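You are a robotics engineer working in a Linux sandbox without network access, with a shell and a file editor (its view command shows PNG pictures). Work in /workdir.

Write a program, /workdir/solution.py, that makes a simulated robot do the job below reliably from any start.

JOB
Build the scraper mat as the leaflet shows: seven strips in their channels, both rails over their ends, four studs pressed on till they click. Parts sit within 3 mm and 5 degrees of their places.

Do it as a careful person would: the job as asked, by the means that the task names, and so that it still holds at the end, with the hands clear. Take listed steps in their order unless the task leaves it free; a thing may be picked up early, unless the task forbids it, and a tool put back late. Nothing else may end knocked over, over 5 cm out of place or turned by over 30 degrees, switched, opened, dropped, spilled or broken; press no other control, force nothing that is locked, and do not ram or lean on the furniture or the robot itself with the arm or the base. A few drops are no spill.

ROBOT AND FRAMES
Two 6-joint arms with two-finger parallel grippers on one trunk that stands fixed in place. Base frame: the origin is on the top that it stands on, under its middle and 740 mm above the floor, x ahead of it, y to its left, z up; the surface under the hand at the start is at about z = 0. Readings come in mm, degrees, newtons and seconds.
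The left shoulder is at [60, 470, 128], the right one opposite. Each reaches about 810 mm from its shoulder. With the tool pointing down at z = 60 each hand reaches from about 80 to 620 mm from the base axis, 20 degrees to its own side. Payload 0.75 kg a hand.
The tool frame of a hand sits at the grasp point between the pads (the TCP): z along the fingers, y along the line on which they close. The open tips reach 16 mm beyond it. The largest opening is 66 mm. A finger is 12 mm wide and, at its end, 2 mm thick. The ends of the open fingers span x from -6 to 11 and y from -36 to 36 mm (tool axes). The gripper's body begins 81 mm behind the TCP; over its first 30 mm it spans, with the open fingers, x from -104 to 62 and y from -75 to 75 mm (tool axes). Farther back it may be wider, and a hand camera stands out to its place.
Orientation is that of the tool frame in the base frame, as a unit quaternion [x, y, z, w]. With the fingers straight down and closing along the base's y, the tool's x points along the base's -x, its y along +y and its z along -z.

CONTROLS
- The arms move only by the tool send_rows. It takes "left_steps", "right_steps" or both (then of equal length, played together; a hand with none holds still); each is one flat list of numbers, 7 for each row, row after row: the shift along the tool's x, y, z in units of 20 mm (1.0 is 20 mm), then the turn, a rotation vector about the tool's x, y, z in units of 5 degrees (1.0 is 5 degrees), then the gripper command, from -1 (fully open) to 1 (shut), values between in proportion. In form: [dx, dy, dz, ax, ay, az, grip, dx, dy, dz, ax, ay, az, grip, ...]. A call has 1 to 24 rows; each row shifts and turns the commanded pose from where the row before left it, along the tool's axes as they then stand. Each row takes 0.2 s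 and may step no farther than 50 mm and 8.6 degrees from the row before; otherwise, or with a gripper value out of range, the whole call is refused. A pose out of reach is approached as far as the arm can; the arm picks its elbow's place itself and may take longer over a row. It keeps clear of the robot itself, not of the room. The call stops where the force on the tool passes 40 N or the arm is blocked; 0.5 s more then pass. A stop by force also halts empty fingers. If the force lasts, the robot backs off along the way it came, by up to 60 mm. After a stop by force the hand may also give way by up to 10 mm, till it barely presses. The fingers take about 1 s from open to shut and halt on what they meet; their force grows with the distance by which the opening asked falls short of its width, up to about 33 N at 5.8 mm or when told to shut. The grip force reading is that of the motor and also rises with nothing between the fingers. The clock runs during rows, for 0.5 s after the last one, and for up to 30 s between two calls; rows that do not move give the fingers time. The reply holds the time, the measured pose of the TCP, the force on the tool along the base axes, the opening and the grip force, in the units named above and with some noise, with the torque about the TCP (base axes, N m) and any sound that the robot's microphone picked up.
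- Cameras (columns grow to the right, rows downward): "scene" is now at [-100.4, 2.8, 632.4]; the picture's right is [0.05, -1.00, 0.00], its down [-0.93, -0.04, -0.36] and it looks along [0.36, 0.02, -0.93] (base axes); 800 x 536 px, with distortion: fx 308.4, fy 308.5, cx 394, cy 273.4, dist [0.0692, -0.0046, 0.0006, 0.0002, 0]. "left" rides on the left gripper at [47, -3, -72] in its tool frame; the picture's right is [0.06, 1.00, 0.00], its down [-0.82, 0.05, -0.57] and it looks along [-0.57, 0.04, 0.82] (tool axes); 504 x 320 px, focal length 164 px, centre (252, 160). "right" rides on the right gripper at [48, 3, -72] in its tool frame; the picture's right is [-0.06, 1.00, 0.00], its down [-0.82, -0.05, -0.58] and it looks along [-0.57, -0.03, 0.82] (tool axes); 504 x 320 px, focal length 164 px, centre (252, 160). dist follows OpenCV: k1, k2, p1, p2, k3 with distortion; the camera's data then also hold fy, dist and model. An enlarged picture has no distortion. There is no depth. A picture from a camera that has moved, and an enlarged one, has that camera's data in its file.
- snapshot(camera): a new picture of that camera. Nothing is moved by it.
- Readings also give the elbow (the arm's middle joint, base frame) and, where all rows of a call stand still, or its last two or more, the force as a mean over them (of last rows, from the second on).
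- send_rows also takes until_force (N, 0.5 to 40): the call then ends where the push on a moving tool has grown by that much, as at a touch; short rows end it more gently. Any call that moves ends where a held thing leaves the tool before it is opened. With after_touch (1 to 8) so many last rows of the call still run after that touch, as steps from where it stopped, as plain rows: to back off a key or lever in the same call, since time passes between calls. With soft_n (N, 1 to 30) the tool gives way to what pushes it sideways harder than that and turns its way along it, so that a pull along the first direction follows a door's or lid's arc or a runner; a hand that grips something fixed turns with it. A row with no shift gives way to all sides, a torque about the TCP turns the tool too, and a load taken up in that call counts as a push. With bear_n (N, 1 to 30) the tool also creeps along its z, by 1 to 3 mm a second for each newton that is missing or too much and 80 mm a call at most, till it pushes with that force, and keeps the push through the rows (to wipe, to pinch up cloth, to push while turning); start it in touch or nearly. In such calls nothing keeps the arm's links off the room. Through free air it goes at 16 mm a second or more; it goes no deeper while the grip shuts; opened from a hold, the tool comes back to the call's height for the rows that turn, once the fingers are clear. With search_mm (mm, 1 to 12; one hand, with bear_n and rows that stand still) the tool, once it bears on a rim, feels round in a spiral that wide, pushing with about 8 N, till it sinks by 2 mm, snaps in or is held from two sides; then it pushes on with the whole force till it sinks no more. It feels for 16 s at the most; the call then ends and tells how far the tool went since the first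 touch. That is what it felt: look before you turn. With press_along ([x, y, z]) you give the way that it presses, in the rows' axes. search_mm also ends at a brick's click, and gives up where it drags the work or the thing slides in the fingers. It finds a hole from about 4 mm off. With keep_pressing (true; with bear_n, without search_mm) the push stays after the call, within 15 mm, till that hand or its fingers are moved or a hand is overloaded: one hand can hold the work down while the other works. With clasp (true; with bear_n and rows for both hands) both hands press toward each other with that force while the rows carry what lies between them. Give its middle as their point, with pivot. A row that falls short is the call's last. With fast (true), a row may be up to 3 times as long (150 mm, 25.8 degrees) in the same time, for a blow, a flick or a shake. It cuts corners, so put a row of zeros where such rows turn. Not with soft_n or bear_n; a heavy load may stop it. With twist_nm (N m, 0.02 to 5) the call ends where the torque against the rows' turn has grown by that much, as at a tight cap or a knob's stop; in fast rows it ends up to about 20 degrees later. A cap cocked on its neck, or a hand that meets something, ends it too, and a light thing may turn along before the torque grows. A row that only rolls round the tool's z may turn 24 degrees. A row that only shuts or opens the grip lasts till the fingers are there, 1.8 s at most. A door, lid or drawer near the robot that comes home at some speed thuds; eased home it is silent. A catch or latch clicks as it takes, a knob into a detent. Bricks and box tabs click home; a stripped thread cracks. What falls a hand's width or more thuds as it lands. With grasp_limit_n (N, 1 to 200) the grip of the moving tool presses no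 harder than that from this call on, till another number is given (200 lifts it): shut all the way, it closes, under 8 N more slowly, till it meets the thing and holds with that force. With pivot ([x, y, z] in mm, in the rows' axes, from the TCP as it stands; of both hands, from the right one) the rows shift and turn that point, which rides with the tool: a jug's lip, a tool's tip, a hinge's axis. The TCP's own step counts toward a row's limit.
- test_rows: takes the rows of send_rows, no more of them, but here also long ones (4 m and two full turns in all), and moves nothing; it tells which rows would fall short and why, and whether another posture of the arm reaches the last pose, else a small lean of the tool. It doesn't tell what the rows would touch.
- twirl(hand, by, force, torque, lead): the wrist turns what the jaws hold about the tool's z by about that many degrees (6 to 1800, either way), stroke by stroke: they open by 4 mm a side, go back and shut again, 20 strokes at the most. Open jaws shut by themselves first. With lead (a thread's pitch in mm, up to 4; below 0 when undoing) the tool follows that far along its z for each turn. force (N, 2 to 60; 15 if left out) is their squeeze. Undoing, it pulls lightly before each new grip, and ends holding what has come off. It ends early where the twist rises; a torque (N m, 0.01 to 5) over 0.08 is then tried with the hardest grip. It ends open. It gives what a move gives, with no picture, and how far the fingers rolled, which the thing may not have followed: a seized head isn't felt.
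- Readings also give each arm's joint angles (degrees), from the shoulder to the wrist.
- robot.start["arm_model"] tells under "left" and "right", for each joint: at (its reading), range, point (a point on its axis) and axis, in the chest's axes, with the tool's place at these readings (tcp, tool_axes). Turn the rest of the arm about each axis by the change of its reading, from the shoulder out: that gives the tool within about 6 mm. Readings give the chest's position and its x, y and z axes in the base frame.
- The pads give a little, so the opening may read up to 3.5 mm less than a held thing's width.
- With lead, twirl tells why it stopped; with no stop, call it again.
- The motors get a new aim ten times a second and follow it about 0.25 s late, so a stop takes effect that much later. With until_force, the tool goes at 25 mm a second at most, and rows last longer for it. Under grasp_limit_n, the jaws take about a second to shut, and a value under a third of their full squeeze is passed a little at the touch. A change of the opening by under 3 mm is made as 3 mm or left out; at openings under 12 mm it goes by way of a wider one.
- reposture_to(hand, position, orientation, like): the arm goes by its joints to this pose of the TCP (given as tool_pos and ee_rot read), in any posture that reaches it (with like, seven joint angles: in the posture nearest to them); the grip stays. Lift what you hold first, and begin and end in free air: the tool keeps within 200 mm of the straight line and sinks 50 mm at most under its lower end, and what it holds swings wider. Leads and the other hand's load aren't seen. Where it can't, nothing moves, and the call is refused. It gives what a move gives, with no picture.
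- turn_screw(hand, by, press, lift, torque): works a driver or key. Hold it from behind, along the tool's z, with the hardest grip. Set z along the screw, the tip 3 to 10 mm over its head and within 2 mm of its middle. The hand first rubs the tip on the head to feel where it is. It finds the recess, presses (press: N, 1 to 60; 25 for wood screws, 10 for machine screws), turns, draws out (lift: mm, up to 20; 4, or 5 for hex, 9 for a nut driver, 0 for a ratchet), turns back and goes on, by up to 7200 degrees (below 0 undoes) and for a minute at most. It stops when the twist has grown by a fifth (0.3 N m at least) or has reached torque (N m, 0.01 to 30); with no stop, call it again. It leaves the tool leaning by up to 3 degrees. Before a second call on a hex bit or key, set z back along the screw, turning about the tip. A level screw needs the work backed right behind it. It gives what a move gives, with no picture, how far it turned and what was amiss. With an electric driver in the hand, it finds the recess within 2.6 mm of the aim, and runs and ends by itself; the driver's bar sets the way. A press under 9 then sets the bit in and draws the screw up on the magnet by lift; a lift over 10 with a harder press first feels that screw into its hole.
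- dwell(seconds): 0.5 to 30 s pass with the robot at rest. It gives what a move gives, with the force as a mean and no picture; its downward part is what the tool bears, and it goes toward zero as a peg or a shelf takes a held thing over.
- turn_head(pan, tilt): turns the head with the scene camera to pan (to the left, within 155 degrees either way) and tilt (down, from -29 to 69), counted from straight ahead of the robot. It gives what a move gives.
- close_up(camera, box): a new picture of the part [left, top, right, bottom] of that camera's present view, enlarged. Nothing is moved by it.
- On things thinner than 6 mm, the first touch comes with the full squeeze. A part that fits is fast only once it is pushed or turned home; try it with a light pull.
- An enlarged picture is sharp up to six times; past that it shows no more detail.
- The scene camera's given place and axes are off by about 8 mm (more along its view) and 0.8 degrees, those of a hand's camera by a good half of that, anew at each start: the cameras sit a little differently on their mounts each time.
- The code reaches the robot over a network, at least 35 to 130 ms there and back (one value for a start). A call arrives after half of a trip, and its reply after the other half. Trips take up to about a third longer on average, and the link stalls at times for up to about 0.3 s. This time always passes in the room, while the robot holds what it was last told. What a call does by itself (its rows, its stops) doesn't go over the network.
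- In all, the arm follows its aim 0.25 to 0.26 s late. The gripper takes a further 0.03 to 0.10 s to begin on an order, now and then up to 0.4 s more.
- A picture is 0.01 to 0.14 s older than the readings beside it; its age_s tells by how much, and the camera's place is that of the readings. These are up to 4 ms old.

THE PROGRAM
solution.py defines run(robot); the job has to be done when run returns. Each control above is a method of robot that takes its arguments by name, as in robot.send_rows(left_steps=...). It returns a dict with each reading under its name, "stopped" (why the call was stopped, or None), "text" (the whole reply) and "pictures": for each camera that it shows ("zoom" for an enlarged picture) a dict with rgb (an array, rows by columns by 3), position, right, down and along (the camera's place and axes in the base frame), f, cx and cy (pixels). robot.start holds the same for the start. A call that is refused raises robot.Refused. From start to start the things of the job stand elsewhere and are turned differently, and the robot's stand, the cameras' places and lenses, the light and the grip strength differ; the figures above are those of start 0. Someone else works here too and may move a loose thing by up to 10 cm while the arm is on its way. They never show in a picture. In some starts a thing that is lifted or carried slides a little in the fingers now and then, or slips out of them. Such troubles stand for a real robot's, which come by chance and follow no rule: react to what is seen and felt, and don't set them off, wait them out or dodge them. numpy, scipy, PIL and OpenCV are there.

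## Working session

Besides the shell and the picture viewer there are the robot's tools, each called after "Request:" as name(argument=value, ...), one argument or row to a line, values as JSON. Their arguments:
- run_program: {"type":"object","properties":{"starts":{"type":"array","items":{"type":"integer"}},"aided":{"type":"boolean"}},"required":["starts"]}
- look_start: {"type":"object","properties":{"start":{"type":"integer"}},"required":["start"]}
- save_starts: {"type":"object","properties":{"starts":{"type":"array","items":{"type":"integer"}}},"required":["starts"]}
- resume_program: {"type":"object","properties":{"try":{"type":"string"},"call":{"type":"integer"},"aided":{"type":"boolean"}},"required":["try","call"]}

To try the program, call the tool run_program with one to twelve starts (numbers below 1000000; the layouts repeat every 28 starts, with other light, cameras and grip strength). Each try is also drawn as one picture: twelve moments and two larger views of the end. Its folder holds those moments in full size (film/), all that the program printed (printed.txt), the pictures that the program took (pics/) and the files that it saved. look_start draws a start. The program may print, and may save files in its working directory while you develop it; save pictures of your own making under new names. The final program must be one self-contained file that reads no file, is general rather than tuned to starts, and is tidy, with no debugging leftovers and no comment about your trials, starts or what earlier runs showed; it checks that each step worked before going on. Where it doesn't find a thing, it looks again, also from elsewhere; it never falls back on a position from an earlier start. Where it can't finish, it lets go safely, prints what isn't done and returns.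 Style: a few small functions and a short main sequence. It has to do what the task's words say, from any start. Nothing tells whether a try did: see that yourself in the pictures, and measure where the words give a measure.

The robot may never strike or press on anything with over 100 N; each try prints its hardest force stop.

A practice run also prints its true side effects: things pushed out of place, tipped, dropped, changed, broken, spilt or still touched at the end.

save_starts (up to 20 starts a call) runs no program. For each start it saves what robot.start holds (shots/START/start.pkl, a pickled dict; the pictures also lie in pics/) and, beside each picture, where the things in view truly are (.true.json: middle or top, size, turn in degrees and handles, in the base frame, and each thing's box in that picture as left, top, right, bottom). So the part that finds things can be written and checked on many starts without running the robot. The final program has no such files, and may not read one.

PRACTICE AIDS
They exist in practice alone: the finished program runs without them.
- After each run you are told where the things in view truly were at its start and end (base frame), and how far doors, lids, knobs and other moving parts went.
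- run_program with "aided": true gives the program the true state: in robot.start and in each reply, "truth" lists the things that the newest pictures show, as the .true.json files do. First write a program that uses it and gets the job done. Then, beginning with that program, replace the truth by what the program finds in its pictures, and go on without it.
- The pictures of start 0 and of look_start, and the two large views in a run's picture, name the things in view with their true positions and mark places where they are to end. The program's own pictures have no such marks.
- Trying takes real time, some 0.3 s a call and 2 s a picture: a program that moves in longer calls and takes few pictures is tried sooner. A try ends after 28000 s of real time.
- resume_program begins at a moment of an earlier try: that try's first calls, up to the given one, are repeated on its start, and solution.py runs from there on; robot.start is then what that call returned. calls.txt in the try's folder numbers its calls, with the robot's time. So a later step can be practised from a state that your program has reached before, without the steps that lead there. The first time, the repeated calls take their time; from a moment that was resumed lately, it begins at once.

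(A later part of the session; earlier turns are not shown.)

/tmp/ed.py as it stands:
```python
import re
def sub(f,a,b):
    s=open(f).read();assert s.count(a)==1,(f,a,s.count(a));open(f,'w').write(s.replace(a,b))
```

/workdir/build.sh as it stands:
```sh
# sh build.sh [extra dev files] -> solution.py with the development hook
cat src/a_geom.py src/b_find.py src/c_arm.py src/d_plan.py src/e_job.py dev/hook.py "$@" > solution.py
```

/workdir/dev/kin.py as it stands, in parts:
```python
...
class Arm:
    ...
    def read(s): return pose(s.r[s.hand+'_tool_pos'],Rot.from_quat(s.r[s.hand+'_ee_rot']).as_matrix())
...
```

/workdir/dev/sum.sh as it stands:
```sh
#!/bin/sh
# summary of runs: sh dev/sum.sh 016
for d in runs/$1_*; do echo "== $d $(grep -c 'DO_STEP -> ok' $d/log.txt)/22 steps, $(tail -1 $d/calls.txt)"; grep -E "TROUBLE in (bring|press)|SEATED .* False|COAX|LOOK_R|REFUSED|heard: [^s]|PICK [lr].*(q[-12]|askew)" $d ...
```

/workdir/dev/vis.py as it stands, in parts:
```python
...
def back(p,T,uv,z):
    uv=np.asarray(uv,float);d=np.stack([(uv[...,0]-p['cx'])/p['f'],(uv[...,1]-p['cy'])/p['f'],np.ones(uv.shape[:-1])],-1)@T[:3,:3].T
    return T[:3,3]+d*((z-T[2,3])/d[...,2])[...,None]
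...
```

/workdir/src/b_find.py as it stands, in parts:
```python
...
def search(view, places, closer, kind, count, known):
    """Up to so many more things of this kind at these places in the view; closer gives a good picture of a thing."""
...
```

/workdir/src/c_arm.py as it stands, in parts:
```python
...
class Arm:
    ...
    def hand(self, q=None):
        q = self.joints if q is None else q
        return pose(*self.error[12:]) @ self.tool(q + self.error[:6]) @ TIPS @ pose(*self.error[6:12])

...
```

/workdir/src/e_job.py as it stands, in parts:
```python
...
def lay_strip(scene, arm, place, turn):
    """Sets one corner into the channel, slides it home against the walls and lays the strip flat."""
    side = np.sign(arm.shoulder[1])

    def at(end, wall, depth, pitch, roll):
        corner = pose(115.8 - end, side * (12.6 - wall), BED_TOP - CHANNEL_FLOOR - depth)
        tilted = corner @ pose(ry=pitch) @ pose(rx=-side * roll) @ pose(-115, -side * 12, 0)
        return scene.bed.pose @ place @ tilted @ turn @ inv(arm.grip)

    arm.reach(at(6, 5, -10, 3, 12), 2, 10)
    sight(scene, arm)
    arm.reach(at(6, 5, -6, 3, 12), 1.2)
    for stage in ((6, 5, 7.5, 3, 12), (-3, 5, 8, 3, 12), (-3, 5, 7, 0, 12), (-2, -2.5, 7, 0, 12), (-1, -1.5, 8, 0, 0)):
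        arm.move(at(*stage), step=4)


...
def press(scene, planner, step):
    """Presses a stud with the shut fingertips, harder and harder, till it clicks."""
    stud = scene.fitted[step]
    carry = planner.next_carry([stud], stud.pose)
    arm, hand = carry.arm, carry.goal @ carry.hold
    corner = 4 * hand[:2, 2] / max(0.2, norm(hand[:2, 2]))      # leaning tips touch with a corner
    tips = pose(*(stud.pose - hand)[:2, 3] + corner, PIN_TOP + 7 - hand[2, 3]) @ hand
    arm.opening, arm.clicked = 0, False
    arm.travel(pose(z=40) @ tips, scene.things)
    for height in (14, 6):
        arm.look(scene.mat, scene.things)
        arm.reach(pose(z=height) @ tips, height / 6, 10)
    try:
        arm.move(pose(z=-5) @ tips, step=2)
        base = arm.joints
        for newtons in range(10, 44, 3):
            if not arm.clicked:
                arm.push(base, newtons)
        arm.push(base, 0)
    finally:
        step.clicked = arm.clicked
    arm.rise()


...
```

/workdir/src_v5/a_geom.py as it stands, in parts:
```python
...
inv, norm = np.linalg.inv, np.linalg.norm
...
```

```bash
cd /workdir; python3 - <<'E'
exec(open('/tmp/ed.py').read())
sub('src/e_job.py',"    corner = 4 * hand[:2, 2] / max(0.2, norm(hand[:2, 2]))      # leaning tips touch with a corner","    corner = 6 * hand[:2, 2] / max(0.2, norm(hand[:2, 2]))      # leaning tips touch with their rear corner")
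E
sh dev/sum.sh 020 150; grep -n -E "DO_STEP rail" runs/020_start181/log.txt runs/020_start183/log.txt
```

```text
== runs/020_start170 22/22 steps, 676 838.7 s send_rows
[58] SEATED green False
[138] SEATED red False
[298] TROUBLE in bring stopped in row 5 (left hand): the held thing left the tool; the commanded pose is now the measured one
[304] SEATED rail False
[345] TROUBLE in bring stopped in row 5 (right hand): the held thing left the tool; the commanded pose is now the measured one
[351] SEATED rail False
[468] SEATED stud False
[566] TROUBLE in press stopped in row 3 (right hand): the force on the tool passed its limit at 40 N (the readings are from after the stop); the comma
[585] TROUBLE in press stopped in row 3 (right hand): the force on the tool passed its limit at 40 N (the readings are from after the stop); the comma
[606] TROUBLE in press stopped in row 3 (right hand): the force on the tool passed its limit at 40 N (the readings are from after the stop); the comma
== runs/020_start171 22/22 steps, 675 820.9 s send_rows
[54] SEATED green False
[65] TROUBLE in bring stopped in row 6 (left hand): the held thing left the tool; the commanded pose is now the measured one
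[71] SEATED green False
[368] SEATED stud False
[440] SEATED stud False
[520] SEATED stud False
[522] PICK right stud [ 451.7  -85.1   29.5   48.3   11.1 -167.4] q0 askew cost 1.6 hold [  0.    0.   -1.   -6.3 -10.9 -59.8] goal [452.4 -79.6  21. 
[572] TROUBLE in press stopped in row 3 (right hand): the force on the tool passed its limit at 40 N (the readings are from after the stop); the comma
[595] TROUBLE in press stopped in row 3 (right hand): the force on the tool passed its limit at 40 N (the readings are from after the stop); the comma
== runs/020_start173 22/22 steps, 522 625.9 s send_rows
[53] SEATED green False
[381] SEATED stud False
== runs/020_start174 22/22 steps, 592 706.3 s send_rows
[54] SEATED green False
[126] SEATED red False
[428] SEATED stud False
[544] TROUBLE in press stopped in row 3 (right hand): the force on the tool passed its limit at 40 N (the readings are from after the stop); the comma
== runs/020_start175 22/22 steps, 576 708.9 s send_rows
[64] SEATED green False
[98] TROUBLE in bring it is no longer there
[147] SEATED red False
[418] SEATED stud False
[507] TROUBLE in press stopped in row 2 (right hand): the force on the tool passed its limit at 40 N (the readings are from after the stop); the comma
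== runs/020_start176 22/22 steps, 641 763.4 s send_rows
[58] SEATED green False
[134] SEATED red False
[274] SEATED grey False
[275] PICK right grey [360.8 -12.1  19.1  -0.   -1.1   0. ] q0 askew cost 1.8 hold [  0.   0.   1.   0. -12.   0.] goal [359.3 -11.9   5.    0.    0. 
[369] SEATED rail False
[478] SEATED stud False
[576] TROUBLE in press stopped in row 3 (right hand): the force on the tool passed its limit at 40 N (the readings are from after the stop); the comma
== runs/020_start177 22/22 steps, 742 882.1 s send_rows
[171] SEATED brush False
[182] TROUBLE in bring stopped in row 5 (right hand): the held thing left the tool; the commanded pose is now the measured one
[188] SEATED brush False
[273] SEATED grey False
[274] PICK right grey [ 333.6 -107.2   18.8    0.8   -1.1   -0.4] q0 askew cost 0.5 hold [0. 0. 1. 0. 0. 0.] goal [ 332.1 -107.2    5.     0.    -0.  
[284] TROUBLE in bring stopped in row 6 (right hand): the held thing left the tool; the commanded pose is now the measured one
[356] TROUBLE in bring stopped in row 23 (right hand): the held thing left the tool; the commanded pose is now the measured one
[362] SEATED rail False
[364] PICK right rail [ 298.3 -153.3   30.8   14.4   -0.7   21.3] q0 askew cost 2.4 hold [ 0.   0.  -0.5  0.   0.   0. ] goal [224.7   1.5  12.   -0. 
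[474] SEATED stud False
== runs/020_start180 22/22 steps, 665 791.3 s send_rows
[45] TROUBLE in bring it is no longer there
[71] SEATED green False
[145] SEATED red False
[332] SEATED rail False
[381] SEATED stud False
[473] SEATED stud False
[557] SEATED stud False
[559] PICK right stud [ 438.   -39.4   31.2   36.2   20.  -128.1] q0 askew cost 3.9 hold [  0.    0.   -1.   12.6  -7.3 119.5] goal [441.1 -34.6  21. 
== runs/020_start181 22/22 steps, 728 839.8 s send_rows
[60] SEATED green False
[125] TROUBLE in bring it is no longer there
[399] TROUBLE in bring it doesn't go over the pins
[411] SEATED rail False
[521] SEATED stud False
[639] TROUBLE in press stopped in row 3 (right hand): the force on the tool passed its limit at 40 N (the readings are from after the stop); the comma
[659] TROUBLE in press stopped in row 3 (right hand): the force on the tool passed its limit at 40 N (the readings are from after the stop); the comma
== runs/020_start183 22/22 steps, 690 846.7 s send_rows
[57] SEATED green False
[96] TROUBLE in bring stopped in row 6 (left hand): the held thing left the tool; the commanded pose is now the measured one
[102] SEATED red False
[146] SEATED red False
[331] TROUBLE in bring the hand's camera doesn't show what it should
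[344] TROUBLE in bring stopped in row 5 (right hand): the held thing left the tool; the commanded pose is now the measured one
[350] SEATED rail False
[364] TROUBLE in bring stopped in row 4 (right hand): the held thing left the tool; the commanded pose is now the measured one
[371] SEATED rail False
[381] PICK left rail [278.2 100.   30.   13.3 -13.5 -90.3] q0 askew cost 4.2 hold [ 0.   0.  -0.5  0.   0.   0. ] goal [242.   98.9  12.    0.    0.  
[391] TROUBLE in bring the part doesn't show in the fingers
[402] SEATED rail False
[412] PICK left rail [275.1  99.   31.8  11.8 -12.9 -90.9] q0 askew cost 6.9 hold [  0.    0.   -0.5   0.  -12.    0. ] goal [242.   98.9  12.    0.  
[492] SEATED stud False
[555] SEATED stud False
== runs/020_start190 22/22 steps, 559 664.4 s send_rows
[54] SEATED green False
[205] SEATED brush False
[206] PICK right brush [343.6 -22.8  18.9   0.2  -1.   -0.9] q0 askew cost 1.2 hold [0. 0. 1. 0. 0. 0.] goal [342.5 -23.    5.    0.   -0.   -0.9]
== runs/020_start193 22/22 steps, 588 725.3 s send_rows
[173] SEATED brush False
[256] SEATED grey False
[257] PICK right grey [ 336.5 -105.1   18.6    0.7   -1.1   -0.1] q0 askew cost 0.6 hold [0. 0. 1. 0. 0. 0.] goal [ 335.3 -104.9    5.     0.    -0.  
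[360] TROUBLE in bring it is no longer there
[383] SEATED stud False
runs/020_start181/log.txt:577:[276] DO_STEP rail [108.   0.]
runs/020_start181/log.txt:638:[306] DO_STEP rail [-108.    0.]
runs/020_start181/log.txt:858:[444] DO_STEP rail [108.   0.]
runs/020_start181/log.txt:863:[445] DO_STEP rail [-108.    0.]
runs/020_start183/log.txt:614:[292] DO_STEP rail [108.   0.]
runs/020_start183/log.txt:679:[325] DO_STEP rail [-108.    0.]
runs/020_start183/log.txt:950:[471] DO_STEP rail [108.   0.]
runs/020_start183/log.txt:955:[472] DO_STEP rail [-108.    0.]
```

```bash
cd /workdir; show(){ awk -F'[][]' -v a=$2 -v b=$3 '$2>=a && $2<=b' runs/$1/log.txt | cut -c1-${4:-200}; }; show 020_start176 250 275 | grep -v "learn\|refit"; echo; show 020_start193 238 257 | grep -v "learn\|refit"
```

```text
[250]   r 3 at [ 391.6 -190.3   30.5] off [2.  2.4 1.7] [ 0.2 -0.4  0.2] dq [ 0.1   0.07 -0.41 -0.2  -0.13  0.07] F [2.2 1.9 5.8] gap 43.1 0.0 t 288.6
[251]   r 1 at [ 390.4 -190.3   30.2] off [0.8 2.3 1.4] [0.3 0.  0.2] dq [ 0.    0.07 -0.41  0.4   0.07 -0.43] F [ 5.7  6.7 -3.3] gap 43.1 0.2 t 289.5
[252]   r 1 at [ 389.8 -193.2   28.4] off [ 0.2 -0.6 -0.4] [-0.1 -0.  -0.3] dq [ 0.    0.07 -0.01 -0.2   0.07  0.37] F [ 9.1 10.4 -2.3] gap 43.1 0.1 t 290.2
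[254]   r 4 at [ 390.7 -192.4   11.9] off [-0.6 -0.4 -0.1] [-0.2  0.2 -0.2] dq [ 0.04  0.05 -0.11 -0.01  0.37  0.24] F [2.1 2.  5.8] gap 43.1 0.1 t 291.7
[255]   r 1 at [ 391.1 -192.9   10.8] off [ 0.3 -0.5 -1.1] [ 0.1 -0.3 -0.2] dq [ 0.   0.   0.3 -0.3 -0.5  0.4] F [-0.8 -1.2  5.7] gap 22.1 27.8 t 292.9
[256]   r 6 at [ 390.4 -193.9   59.3] off [-0.6 -1.  -1.5] [0.  0.  0.2] dq [-0.09 -0.08  0.43  0.1  -0.38 -0.3 ] F [-0.5 -0.1 -8.7] gap 22.1 28.1 t 294.6
[256] PICK -> [ 0.6  0.   1.2  0.  -0.   0. ]
[257]   r 9 at [356.  -12.1  64.8] off [-2.7 -0.2 -1. ] [-0.1  0.2  0.2] dq [ 0.18 -0.19  0.5   0.17 -0.17 -0.04] F [ -8.6 -18.   -2.8] gap 22.1 28.1 t 297.2
[257] SIGHT
[259] SIGHT -> [   0.  -109.5   52.7   -0.1   -0.4    0. ] grip [ -0.8   0.  -10.6  -0.   11.6   0. ]
[259] LAY_STRIP
[260]   r 4 at [354.9  -9.6  43.1] off [1.3 0.4 2.3] [-0.1 -0.3 -0.1] dq [ 0.04 -0.01 -0.42 -0.4   0.35  0.31] F [ 9.2 18.3 -1. ] gap 22.1 28.1 t 298.8
[261]   r 1 at [354.4  -9.3  41.3] off [0.7 0.8 0.5] [ 0.3 -0.  -0.3] dq [-0.06 -0.01 -0.02  0.1  -0.25  0.21] F [ 7.  14.1 -0.2] gap 22.1 28.3 t 299.5
[261] SIGHT
[263] SIGHT -> [  -6.4 -102.4   30.6   12.2    1.9   -0.5] grip [ -3.1  -0.  -10.5   0.   10.5   0.1]
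[264]   r 1 at [355.5 -11.1  35.3] off [-0.6 -1.1 -1.8] [-0.3 -0.1  0.4] dq [ 0.04 -0.01  0.35 -0.15 -0.17 -0.32] F [ -8.9 -14.7  -2.3] gap 22.1 27.9 t 300.5
[265]   r 1 at [356.   -9.7  36.1] off [-0.1  0.3 -1. ] [-0.3  0.1  0.2] dq [ 0.04  0.29 -0.35 -0.05  0.33 -0.12] F [ -7.8 -10.9  -1.2] gap 22.1 27.9 t 301.2
[266]   r 4 at [357.2  -8.8  26.5] off [1.2 1.2 2.9] [ 0.4 -0.1 -0.4] dq [-0.06 -0.19 -0.18  0.06 -0.07  0.36] F [1.1 3.8 6.4] gap 22.1 28.1 t 302.6
[267]   r 3 at [361.6  -9.3  23.2] off [-3.5  0.7  0.1] [ 0.4  0.3 -0.3] dq [ 0.22 -0.33  0.6   0.4  -0.39  0.37] F [-13.1 -16.8  -0.6] gap 22.1 27.9 t 303.7
[268]   r 2 at [360.7  -8.1  19.1] off [-3.5  1.9  1. ] [ 0.2  0.8 -0.5] dq [ 0.16  0.04 -0.35  0.84  0.58  0.28] F [ 7.9 17.1 -1.9] gap 22.1 27.7 t 304.7
[269]   r 2 at [360.9 -14.3  19.2] off [-2.3  3.2  1.1] [0.3 0.3 0.4] dq [ 0.21  0.12 -0.43  0.57  0.2  -0.49] F [ 7.4 16.7 -3.1] gap 22.1 28.0 t 305.6
[270]   r 7 at [362.2 -12.5  19.2] off [-0.1  1.4  4.3] [ 0.8  0.  -0. ] dq [-0.08 -0.61  0.26  0.41 -0.4  -0.12] F [ -9.5 -19.5   2.4] gap 22.1 27.8 t 307.6
[270] LAY_STRIP -> [   1.7 -108.5    8.3    0.8    0.    -0. ]
[271]   r 1 at [362.3 -12.5  18.8] off [ 0.1  0.  -0.4] [-0.2  0.1 -0. ] dq [ 0.   0.2 -0.3  0.   0.3  0. ] F [-0.6 -1.1 -2.4] gap 31.9 0.1 t 308.9
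[272]   r 7 at [358.6 -12.6  70.6] off [-0.   0.2  2.2] [ 0.7  0.  -0.1] dq [-0.13 -0.62  0.68  0.34 -0.72  0.01] F [ 0.  -0.1 -6.9] gap 31.9 0.0 t 310.8
[273]   r 24 at [ 299.5 -470.1  280. ] off [-0.5  0.1  0. ] [-0.3  0.   0.1] dq [ 0.3  -0.05  0.04 -0.28  0.07  0.1 ] F [ 0.5  1.3 -7.7] gap 31.9 0.0 t 316.5
[274] SEATED grey False
[274] BRING grey 1
[275] PICK right grey [360.8 -12.1  19.1  -0.   -1.1   0. ] q0 askew cost 1.8 hold [  0.   0.   1.   0. -12.   0.] goal [359.3 -11.9   5.    0.    0.    0.1]

[238]   r 5 at [ 320.6 -235.3   60. ] off [-0.7  0.3 -0.5] [-0.3  0.2 -0.1] dq [ 0.17  0.17 -0.13 -0.12  0.25  0.31] F [ 0.2  0.4 -8.2] gap 22.0 25.8 t 275.6
[238] PICK -> [0.1 0.  1.5 0.  0.1 0. ]
[239]   r 6 at [ 334.7 -106.6   64.4] off [-0.5 -1.7 -1.1] [ 0.2 -0.1 -0.2] dq [-0.12 -0.39  0.86  0.07 -0.69  0.05] F [ -7.8 -10.4  -1.7] gap 22.0 25.6 t 277.5
[239] SIGHT
[241] SIGHT -> [   0.2 -109.1   53.3    0.1   -0.1   -0.3] grip [ -0.6  -0.1 -10.5   0.    0.1   0. ]
[241] LAY_STRIP
[242]   r 3 at [ 333.4 -101.6   43.4] off [2.  1.3 2.7] [-0.1 -0.1  0.2] dq [-0.01  0.16 -0.84 -0.25  0.66  0.01] F [ 9.1 11.4 -2.6] gap 22.0 25.8 t 279.0
[243]   r 1 at [ 331.3 -103.4   39.2] off [-0.2 -0.5 -1.6] [-0.2  0.1  0.2] dq [-0.01  0.16  0.06 -0.05 -0.04 -0.19] F [10.3 11.3 -2.2] gap 22.0 26.2 t 279.8
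[243] SIGHT
[245] SIGHT -> [  -5.  -105.7   28.9   11.6    2.9   -0.3] grip [ -1.2  -0.1 -10.6   0.   -0.    0. ]
[246]   r 1 at [ 331.2 -103.6   36.8] off [-0.8 -0.7  0. ] [-0.   0.4 -0. ] dq [-0.1  -0.03  0.07  0.28  0.24 -0.14] F [-1.9 -1.3  2.8] gap 22.0 25.9 t 280.8
[247]   r 1 at [ 331.6 -102.1   37.1] off [-0.5  0.8  0.3] [0.1 0.2 0.1] dq [-0.    0.07 -0.13  0.28  0.14 -0.24] F [-7.3 -9.   0.7] gap 22.0 26.4 t 281.6
[248]   r 4 at [ 332.5 -102.7   24.2] off [0.5 0.2 0.8] [ 0.2 -0.3 -0.1] dq [ 0.   -0.23  0.21 -0.03 -0.36  0.01] F [2.2 2.  4.9] gap 22.0 26.1 t 283.0
[249]   r 3 at [ 339.3 -102.2   24.2] off [-1.7  0.7  1.4] [-0.  -0.1 -0.1] dq [ 0.26 -0.28  0.17 -0.13 -0.01  0.45] F [-10.8  -9.4   0.7] gap 22.0 26.4 t 284.2
[250]   r 2 at [ 338.4 -101.2   20.6] off [-1.8  1.7  2.7] [ 0.3  0.  -0.2] dq [ 0.23 -0.37  0.08  0.2   0.04  0.32] F [ 8.6  9.9 -1.8] gap 22.0 25.8 t 285.2
[251]   r 2 at [ 338.1 -108.    18.5] off [-1.1  2.3  0.6] [ 0.2 -0.2  0.1] dq [ 0.31 -0.06  0.01  0.01 -0.3   0.19] F [10.8 12.6 -2.8] gap 22.0 26.0 t 286.1
[252]   r 7 at [ 338.3 -105.9   17.1] off [0.1 1.  2.5] [ 0.4 -0.6 -0.2] dq [ 0.16 -0.51  0.33 -0.22 -0.49  0.49] F [ -8.8 -11.7   2.1] gap 22.0 26.4 t 288.1
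[252] LAY_STRIP -> [   2.  -109.     6.5    0.4   -0.6   -0.2]
[253]   r 1 at [ 339.3 -105.    16. ] off [ 1.   0.9 -1.2] [-0.  -0.3  0. ] dq [ 0.1  0.2 -0.1 -0.3 -0.3  0.2] F [ 5.2  4.4 -1. ] gap 32.1 0.1 t 289.4
[254]   r 7 at [ 338.4 -105.2   66.9] off [-0.5 -0.1  0.9] [ 0.2 -0.2  0. ] dq [ 0.06 -0.34  0.37 -0.04 -0.33  0.06] F [ 0.3  0.8 -6.8] gap 32.1 0.0 t 291.4
[255]   r 20 at [ 300.3 -469.6  282.1] off [0.3 0.4 2.1] [ 0.3 -0.  -0.1] dq [-0.18  0.12 -0.51  0.32  0.36 -0.06] F [-0.8  0.2 -6.3] gap 32.1 0.0 t 296.2
[256] SEATED grey False
[256] BRING grey 1
[257] PICK right grey [ 336.5 -105.1   18.6    0.7   -1.1   -0.1] q0 askew cost 0.6 hold [0. 0. 1. 0. 0. 0.] goal [ 335.3 -104.9    5.     0.    -0.     0.1]
```

```bash
cd /workdir; cat > dev/t13.py <<'E'
import re,glob,sys,numpy as np
np.set_printoptions(precision=1,suppress=True,linewidth=200)
ok=[];bad=[]
for run in sorted(sum((glob.glob(f'runs/{r}_*') for r in sys.argv[1:]),[])):
    cur=None;tr=[]
    for line in open(run+'/log.txt'):
        if 'SIGHT ->' in line: sight=np.array(re.findall(r'\[([^\]]*)\]',line)[1].split(),float);tr=[]
        m=re.search(r'\]   ([lr]) \d+ at \[([^\]]*)\] off \[([^\]]*)\]',line)
        if m: side=m[1];tr.append(np.array(m[3].split(),float))
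        if 'LAY_STRIP ->' in line:
            v=np.array(re.findall(r'\[([^\]]*)\]',line)[1].split(),float);v[1]-=round(v[1]/36)*36;cur=np.r_[v[:3],np.array(tr[-5:])[:,[0,2]].T.ravel()];s=side
        if cur is not None and 'SEATED' in line:
            (ok if 'True' in line else bad).append((run[-3:],s,cur));cur=None
for s in 'lr':
    a=np.array([c for r,t,c in ok if t==s]);print(s,len(a),'mean',a.mean(0),'\n     std',a.std(0),'\n     max',a.max(0))
for b in bad: print(*b)
E
python3 dev/t13.py 018 019 020
```

```text
l 141 mean [ 1.   0.2  5.8  0.2 -3.2 -2.3 -1.5 -0.8  1.9  0.2  3.   1.4  1.8] 
     std [0.8 0.6 1.2 0.8 1.2 1.  0.8 0.8 1.1 1.1 1.2 0.9 1.2] 
     max [ 3.   2.  10.9  2.  -0.2  0.1  0.5  1.2  4.4  2.8  5.5  3.8  6.9]
r 66 mean [ 1.  -0.7  5.4  0.2 -3.  -2.3 -1.5 -0.8  1.8  0.2  2.8  1.1  1.4] 
     std [0.7 0.6 1.  0.7 1.1 0.9 0.7 0.6 0.8 1.1 1.2 0.9 1. ] 
     max [ 2.5  0.5  7.3  2.  -0.6 -0.2 -0.1  0.7  4.1  2.9  5.4  3.5  3.3]
143 r [ 2.8 -0.2  8.1  1.6 -2.6 -2.4 -0.6  1.   5.2  3.5  2.4  3.3  4.1]
144 r [ 0.2 -0.4  6.3 -0.3 -4.  -3.4 -3.  -1.6  3.1  1.5  1.   1.   2.3]
165 r [ 1.9 -0.5  6.2  0.  -2.5 -2.  -1.3  0.   1.   0.5  1.4  1.   2.2]
176 r [ 1.7 -0.5  8.3  1.2 -3.5 -3.5 -2.3 -0.1  2.9  0.1  1.   1.1  4.3]
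177 r [ 2.2  0.   8.1  1.1 -2.2 -1.6 -0.5  0.3  2.5  1.6  1.9  2.2  4.1]
190 l [ 1.3 -0.1  7.1  0.4 -2.7 -2.7 -1.9 -0.6  1.6  1.   1.9  2.5  3.1]
193 r [ 2.  -1.   6.5  0.5 -1.7 -1.8 -1.1  0.1  0.8  1.4  2.7  0.6  2.5]
```

```bash
cd /workdir; python3 - <<'E'
exec(open('/tmp/ed.py').read())
sub('src/e_job.py','''    for stage in ((6, 5, 7.5, 3, 12), (-3, 5, 8, 3, 12), (-3, 5, 7, 0, 12), (-2, -2.5, 7, 0, 12), (-1, -1.5, 8, 0, 0)):
''','''    for stage in ((6, 5, 7.5, 3, 12), (-3, 5, 8, 3, 12), (-3, 5, 7, 0, 12), (-2, -2.5, 7, 0, 12),
                  (-1, -1.5, 8, 0, 0), (3.5, 0, 8, 0, 0)):
''')
sub('src/e_job.py','slides it home against the walls and lays the strip flat."""','slides it against the walls, lays the strip flat and eases it back."""')
E
show(){ awk -F'[][]' -v a=$2 -v b=$3 '$2>=a && $2<=b' runs/$1/log.txt | cut -c1-${4:-170}; }; show 020_start171 505 522 | grep -v "learn\|refit bed" | sed 's/dq \[[^]]*\]//'; echo; show 020_start180 545 559 | grep -v "learn\|refit bed"| sed 's/dq \[[^]]*\]//'
```

```text
[505] SIGHT -> [ 109.1 -136.3   38.4    0.    -0.2   30.3] grip [ -2.5  -0.   -5.3  -6.3  23.5 -29.6]
[506]   r 1 at [451.9 -77.8  36.2] off [-0.5  1.7  0.3] [ 0.1  0.4 -0.5]  F [3.3 1.6 5.1] gap 18.6 33.4 t 608.6
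[507]   r 1 at [453.2 -79.6  34.9] off [ 0.7 -0.1 -1. ] [-0.1 -0.   0.2]  F [ 6.9  5.3 -4.8] gap 18.6 32.9 t 609.5
[508]   r 1 at [453.3 -79.8  34.8] off [ 0.9 -0.2 -1. ] [-0.1 -0.   0. ]  F [10.   7.7 -5.3] gap 18.6 32.7 t 610.2
[509]   r 1 at [452.1 -80.9  36.2] off [-0.3 -1.3  0.3] [-0.1 -0.   0. ]  F [16.  11.7 -1.7] gap 18.6 32.2 t 611.0
[510]   r 1 at [450.7 -79.1  35.6] off [-1.7  0.4 -0.3] [ 0.1 -0.1  0.1]  F [-4.8 -4.9  1.8] gap 18.6 33.5 t 611.7
[510] SIGHT
[512] SIGHT -> [ 106.7 -137.4   30.     0.    -0.1   30. ] grip [ -2.5  -0.   -5.4  -6.3  23.6 -29.6]
[513]   r 1 at [451.9 -79.2  35.5] off [-0.5  0.3 -0.5] [-0.1  0.   0.1]  F [-11.1  -8.9  -0.1] gap 18.6 32.6 t 612.7
[514]   r 1 at [452.6 -79.9  35.5] off [ 0.2 -0.4 -0.5] [-0.1  0.  -0.1]  F [ 1.8  1.9 -5.3] gap 18.6 33.1 t 613.4
[515]   r 3 at [453.4 -78.6  32.6] off [1.  0.9 2.6] [ 0.1 -0.  -0.1]  F [2.1 1.8 5.9] gap 18.6 32.8 t 614.6
[516]   r 2 at [453.2 -78.3  28.5] off [0.8 1.2 4.5] [ 0.3 -0.1 -0. ]  F [3.1 2.3 9. ] gap 18.6 33.1 t 615.5
[516] THREAD_ON -> [ 108.8 -136.8   22.5    0.2   -0.2   30. ]
[517]   r 1 at [452.2 -79.5  27.1] off [-1.  -1.1 -1.4] [-0.2  0.3 -0.2]  F [ 0.9  0.8 -1.5] gap 28.6 0.0 t 616.8
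[518]   r 7 at [450.1 -87.   75.7] off [ 2.  -0.5  0.3] [ 0.1 -0.4 -0.3]  F [-0.3 -2.  -8.9] gap 28.6 0.1 t 618.8
[519]   r 21 at [ 301.5 -467.3  280.3] off [1.5 2.6 0.3] [ 0.6 -0.1  0.7]  F [ 2.2  1.7 -7.5] gap 28.6 0.2 t 623.8
[520]   refit stud match 0.15 0.07 moved [-0.12 -0.5  -0.   -0.    0.   -0.  ] at [452.3 -80.1  21.   -0.   -0.   -0.3]
[520]   refit stud match 0.76 0.69 moved [ 1.39 -4.99  0.83 -0.57  0.48  0.37] at [453.7 -84.6  21.8  -0.6   0.5   0.1]
[520] SEATED stud False
[520] BRING stud 1
[521]   refit leaflet match 0.98 1.00 moved [ 0.47 -0.17  0.   -0.   -0.    0.07] at [536.8  56.2   0.   -0.    0.   -0.1]
[521]   refit stud match 1.00 1.00 moved [-0.01 -0.17 -0.    0.    0.    0.  ] at [503.4 -13.7   0.    0.   -0.    2.3]
[522]   recognise stud [472. -88.   0.] -> 3.1 1.00 stud [ 451.7  -85.1   29.5   48.3   11.1 -167.4] q0 askew
[522] PICK right stud [ 451.7  -85.1   29.5   48.3   11.1 -167.4] q0 askew cost 1.6 hold [  0.    0.   -1.   -6.3 -10.9 -59.8] goal [452.4 -79.6  21.   -0.   -0.  119.7]

[546] SIGHT -> [ 109.5 -138.3   30.    -0.1   -0.3   30.1] grip [ -0.   -0.1  -5.   -3.1  11.5 -29.9]
[547]   r 1 at [439.5 -36.3  35.4] off [-1.  -0.9  0.6] [-0.2 -0.   0. ]  F [ 9.4 10.2 -3.4] gap 19.1 26.2 t 642.6
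[548]   r 1 at [439.6 -35.2  34.1] off [-0.9  0.2 -0.7] [-0.   0.2 -0.1]  F [-14.7 -16.5  -1.1] gap 19.1 25.9 t 643.3
[549]   r 1 at [441.1 -36.1  34.2] off [ 0.6 -0.7 -0.6] [ 0.1  0.1 -0.2]  F [-7.  -7.4 -2.3] gap 19.1 26.1 t 644.1
[550]   r 1 at [441.5 -35.6  35.8] off [ 1.1 -0.2  0.9] [-0.  -0.1 -0. ]  F [ 6.6  5.2 -0.4] gap 19.1 26.0 t 644.8
[551]   r 1 at [440.4 -33.9  36.9] off [-0.   1.6  2. ] [ 0.1 -0.3  0.3]  F [15.1 15.6  0.1] gap 19.1 26.2 t 645.6
[552]   r 5 at [440.9 -36.9  28.2] off [ 0.4 -1.5 -0.7] [ 0.2  0.2 -0.2]  F [-1.  -1.1  3.4] gap 19.1 26.2 t 647.1
[553]   r 3 at [441.3 -36.1  27.4] off [ 0.8 -0.7  4.5] [ 0.5  0.1 -0.3]  F [ 7.6  8.3 15.2] gap 19.1 26.1 t 648.3
[553] THREAD_ON -> [ 108.8 -138.6   22.5    0.5   -0.    29.7]
[554]   r 1 at [440.6 -36.3  25.8] off [-0.7 -0.3 -1.6] [-0.   0.1 -0. ]  F [ 1.4  1.4 -1.9] gap 29.0 0.0 t 649.5
[555]   r 6 at [437.7 -41.8  75.6] off [-0.9 -1.7  0.2] [-0.1  0.1 -0. ]  F [-1.7 -1.7 -7. ] gap 29.0 0.2 t 651.3
[556]   r 23 at [ 298.7 -469.2  280.5] off [-1.3  0.8  0.5] [ 0.3 -0.2 -0.2]  F [ 0.7  0.6 -7. ] gap 29.0 0.1 t 656.8
[557]   refit stud match 0.24 0.08 moved [ 0.04 -1.06  0.   -0.    0.    0.  ] at [441.1 -35.7  21.    0.   -0.   -0.4]
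[557]   refit stud match 0.79 0.69 moved [ 1.01 -4.4   0.45 -0.96 -0.65 -0.31] at [442.1 -39.   21.5  -1.   -0.7  -0.7]
[557] SEATED stud False
[557] BRING stud 1
[558]   refit leaflet match 1.00 1.00 moved [ 0.14 -0.09  0.    0.   -0.    0.02] at [513.5 117.1   0.   -0.    0.   -1.5]
[558]   refit stud match 1.00 1.00 moved [-0.25 -0.11 -0.    0.    0.   -0.  ] at [ 213.  -423.5    0.    -0.    -0.    -2.2]
[559]   recognise stud [460. -40.   0.] -> 3.1 1.00 stud [ 438.   -39.4   31.2   36.2   20.  -128.1] q0 askew
[559] PICK right stud [ 438.   -39.4   31.2   36.2   20.  -128.1] q0 askew cost 3.9 hold [  0.    0.   -1.   12.6  -7.3 119.5] goal [441.1 -34.6  21.    0.   -0.  -60.4]
```

```bash
cd /workdir; show(){ awk -F'[][]' -v a=$2 -v b=$3 '$2>=a && $2<=b' runs/$1/log.txt | cut -c1-${4:-170}; }; show 020_start181 306 444 | grep -E "PICK|SIGHT ->|THREAD|TROUBLE|PUT|off \[[^]]* [2-9]\.[0-9 ]*\]" | sed 's/dq \[[^]]*\]//' | head -60
```

```text
[308] PICK right rail [ 597.5 -301.4    4.     0.     0.   -86.1] q0  cost 7.2 hold [  0.    0.   -0.5  37.4  -0.  176.1] goal [251.7 103.5  12.    0.    0.  -89.9]
[315] PICK -> [ 0.1 -0.   0.8 -0.  -0.1  0. ]
[317]   r 31 at [294.  102.2  67.5] off [-0.9 -1.5  2.8] [0.  0.3 0.4]  F [ -8.3 -20.1  -3.4] gap 31.3 22.1 t 364.4
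[319] SIGHT -> [-64.8  -2.9  65.2  -0.2   0.3 -89.8] grip [ -0.2  -0.1  -2.7  37.7   0.  175.9]
[319] THREAD_ON
[322] SIGHT -> [-106.9    2.3   38.2    0.1   -0.2  -90.1] grip [  0.5  -0.1  -2.9  37.9   0.  175.8]
[329] SIGHT -> [-109.6   -1.    29.3   -0.5   -0.1  -89.9] grip [  0.6  -0.1  -3.   38.    0.1 175.8]
[330]   r 1 at [250.5 102.4  34.5] off [-1.1  0.7  2. ] [ 0.2 -0.1  0.3]  F [ 1.3  6.8 -5.1] gap 31.3 21.9 t 372.0
[336]   r 3 at [251.5 102.5  26.6] off [-0.1  0.8  6.1] [ 0.1  0.1 -0.1]  F [ 0.5 -0.5 12.1] gap 31.3 21.5 t 377.6
[339] SIGHT -> [-107.1    0.6   36.9   -0.1   -0.4  -90.5] grip [  0.6  -0.2  -3.1  38.5   0.1 175.7]
[340]   r 1 at [251.5 102.6  34.9] off [-0.1  0.8  2.4] [ 0.3 -0.1  0.1]  F [1.1 5.2 3. ] gap 31.3 21.8 t 379.9
[343]   r 1 at [251.3 103.2  35.1] off [-0.3  1.5  2.5] [ 0.3  0.1 -0.1]  F [ -5.8 -18.3  -0.7] gap 31.3 21.8 t 382.2
[346] SIGHT -> [-108.4    1.4   30.9    0.1   -0.   -89.9] grip [  0.5  -0.2  -3.   38.6   0.1 175.6]
[349]   r 1 at [252.4 102.4  35.1] off [0.8 0.6 2.6] [ 0.4 -0.1  0. ]  F [ 2.4  4.  -6.4] gap 31.3 22.4 t 385.4
[352]   r 3 at [251.3 103.2  28.4] off [-0.3  1.4  7.9] [ 0.6  0.  -0.1]  F [ 1.8  2.2 16.5] gap 31.3 21.9 t 388.8
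[356] SIGHT -> [-108.4    0.1   38.6   -0.5   -0.7  -89.5] grip [  0.7  -0.2  -3.1  39.5   0.  175.5]
[357]   r 1 at [251.2 103.5  35.1] off [-0.4  0.8  2.6] [0.4 0.  0.2]  F [2.1 4.5 3.4] gap 31.3 21.9 t 392.0
[363] SIGHT -> [-107.8    0.5   29.9   -0.1   -0.3  -89.7] grip [  0.7  -0.1  -3.1  39.5   0.  175.5]
[370]   r 3 at [251.3 102.8  26.6] off [-0.3  0.1  6.1] [-0.2  0.   0.2]  F [-0.1 -1.1 14.6] gap 31.3 21.5 t 401.4
[373] SIGHT -> [-106.9   -0.    36.4   -0.    -0.2  -90.1] grip [  0.6  -0.2  -3.1  39.9   0.  175.4]
[374]   r 1 at [250.6 102.6  35.6] off [-0.1  1.3  3.1] [0.1 0.2 0.1]  F [2.1 2.7 4.7] gap 31.3 22.5 t 403.6
[379] SIGHT -> [-108.9   -0.6   31.5    0.3   -0.   -89.9] grip [  0.7  -0.2  -2.9  39.8   0.  175.5]
[384]   r 3 at [250.7 102.5  29.4] off [-0.   1.2  3. ] [ 0.5  0.1 -0.1]  F [1.2 5.3 5.2] gap 31.6 22.1 t 410.6
[385]   r 3 at [250.4 102.5  27.2] off [-0.3  1.3  6.9] [0.6 0.  0.2]  F [ 0.9  1.5 13.4] gap 31.3 22.1 t 411.8
[388] SIGHT -> [-109.2   -0.1   36.6   -0.6   -0.2  -90. ] grip [  0.7  -0.2  -3.   40.6   0.1 175.3]
[389]   r 1 at [254.6 102.4  35.4] off [2.1 1.1 3. ] [ 0.3 -0.1  0.1]  F [1.1 3.6 4.6] gap 31.3 22.0 t 414.2
[395] SIGHT -> [-106.3   -0.1   31.2    0.4   -0.2  -89.9] grip [  0.7  -0.2  -3.   40.7   0.1 175.3]
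[398]   r 3 at [253.2 102.4  29. ] off [0.7 1.2 2.6] [ 0.4 -0.1 -0. ]  F [3.5 5.9 7.9] gap 31.3 22.2 t 420.3
[399]   r 3 at [253.5 102.7  28.3] off [1.  1.4 7.9] [ 0.6 -0.1 -0.2]  F [ 1.2  2.4 12.7] gap 31.3 22.3 t 421.5
[399] TROUBLE in thread_on it doesn't go over the pins
[399] TROUBLE in bring it doesn't go over the pins
[401] PUT_DOWN [ 596.8 -301.6   -0.     0.    -0.   -85.8]
[413] PICK right rail [ 597.5 -300.6    4.     0.     0.   -86.2] q0  cost 7.2 hold [  0.    0.   -0.5  37.4  -0.  176.1] goal [251.8 103.8  12.    0.    0.  -90. ]
[420] PICK -> [-0.3  0.   0.7 -0.  -0.2  0. ]
[424] SIGHT -> [-64.7  -1.1  64.5  -0.5   0.6 -90. ] grip [   0.1   -0.1   -2.8  -38.1    0.1 -175.9]
[424] THREAD_ON
[428] SIGHT -> [-108.3    1.    36.1   -0.     0.   -90. ] grip [   0.7   -0.1   -3.   -38.1    0.1 -175.8]
[432] SIGHT -> [-107.5    0.    28.8   -0.1   -0.1  -89.9] grip [   0.6   -0.1   -3.1  -38.2    0.1 -175.8]
[438]   r 3 at [252.1 102.6  30.4] off [0.5 0.7 3.8] [ 0.2  0.  -0. ]  F [1.6 3.5 4.4] gap 31.3 22.2 t 473.2
[439]   r 3 at [251.9 102.4  25.3] off [0.2 0.4 4.7] [ 0.2  0.1 -0.1]  F [0.1 2.3 6.4] gap 31.3 21.9 t 474.4
[439] THREAD_ON -> [-107.8    0.4   22.7    0.     0.2  -90.1]
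[441]   r 7 at [250.6  93.6  76.6] off [ 2.9 -1.1  3.8] [ 0.4 -0.1  0.2]  F [-1.8 -0.9 -7.7] gap 41.5 0.0 t 477.6
```

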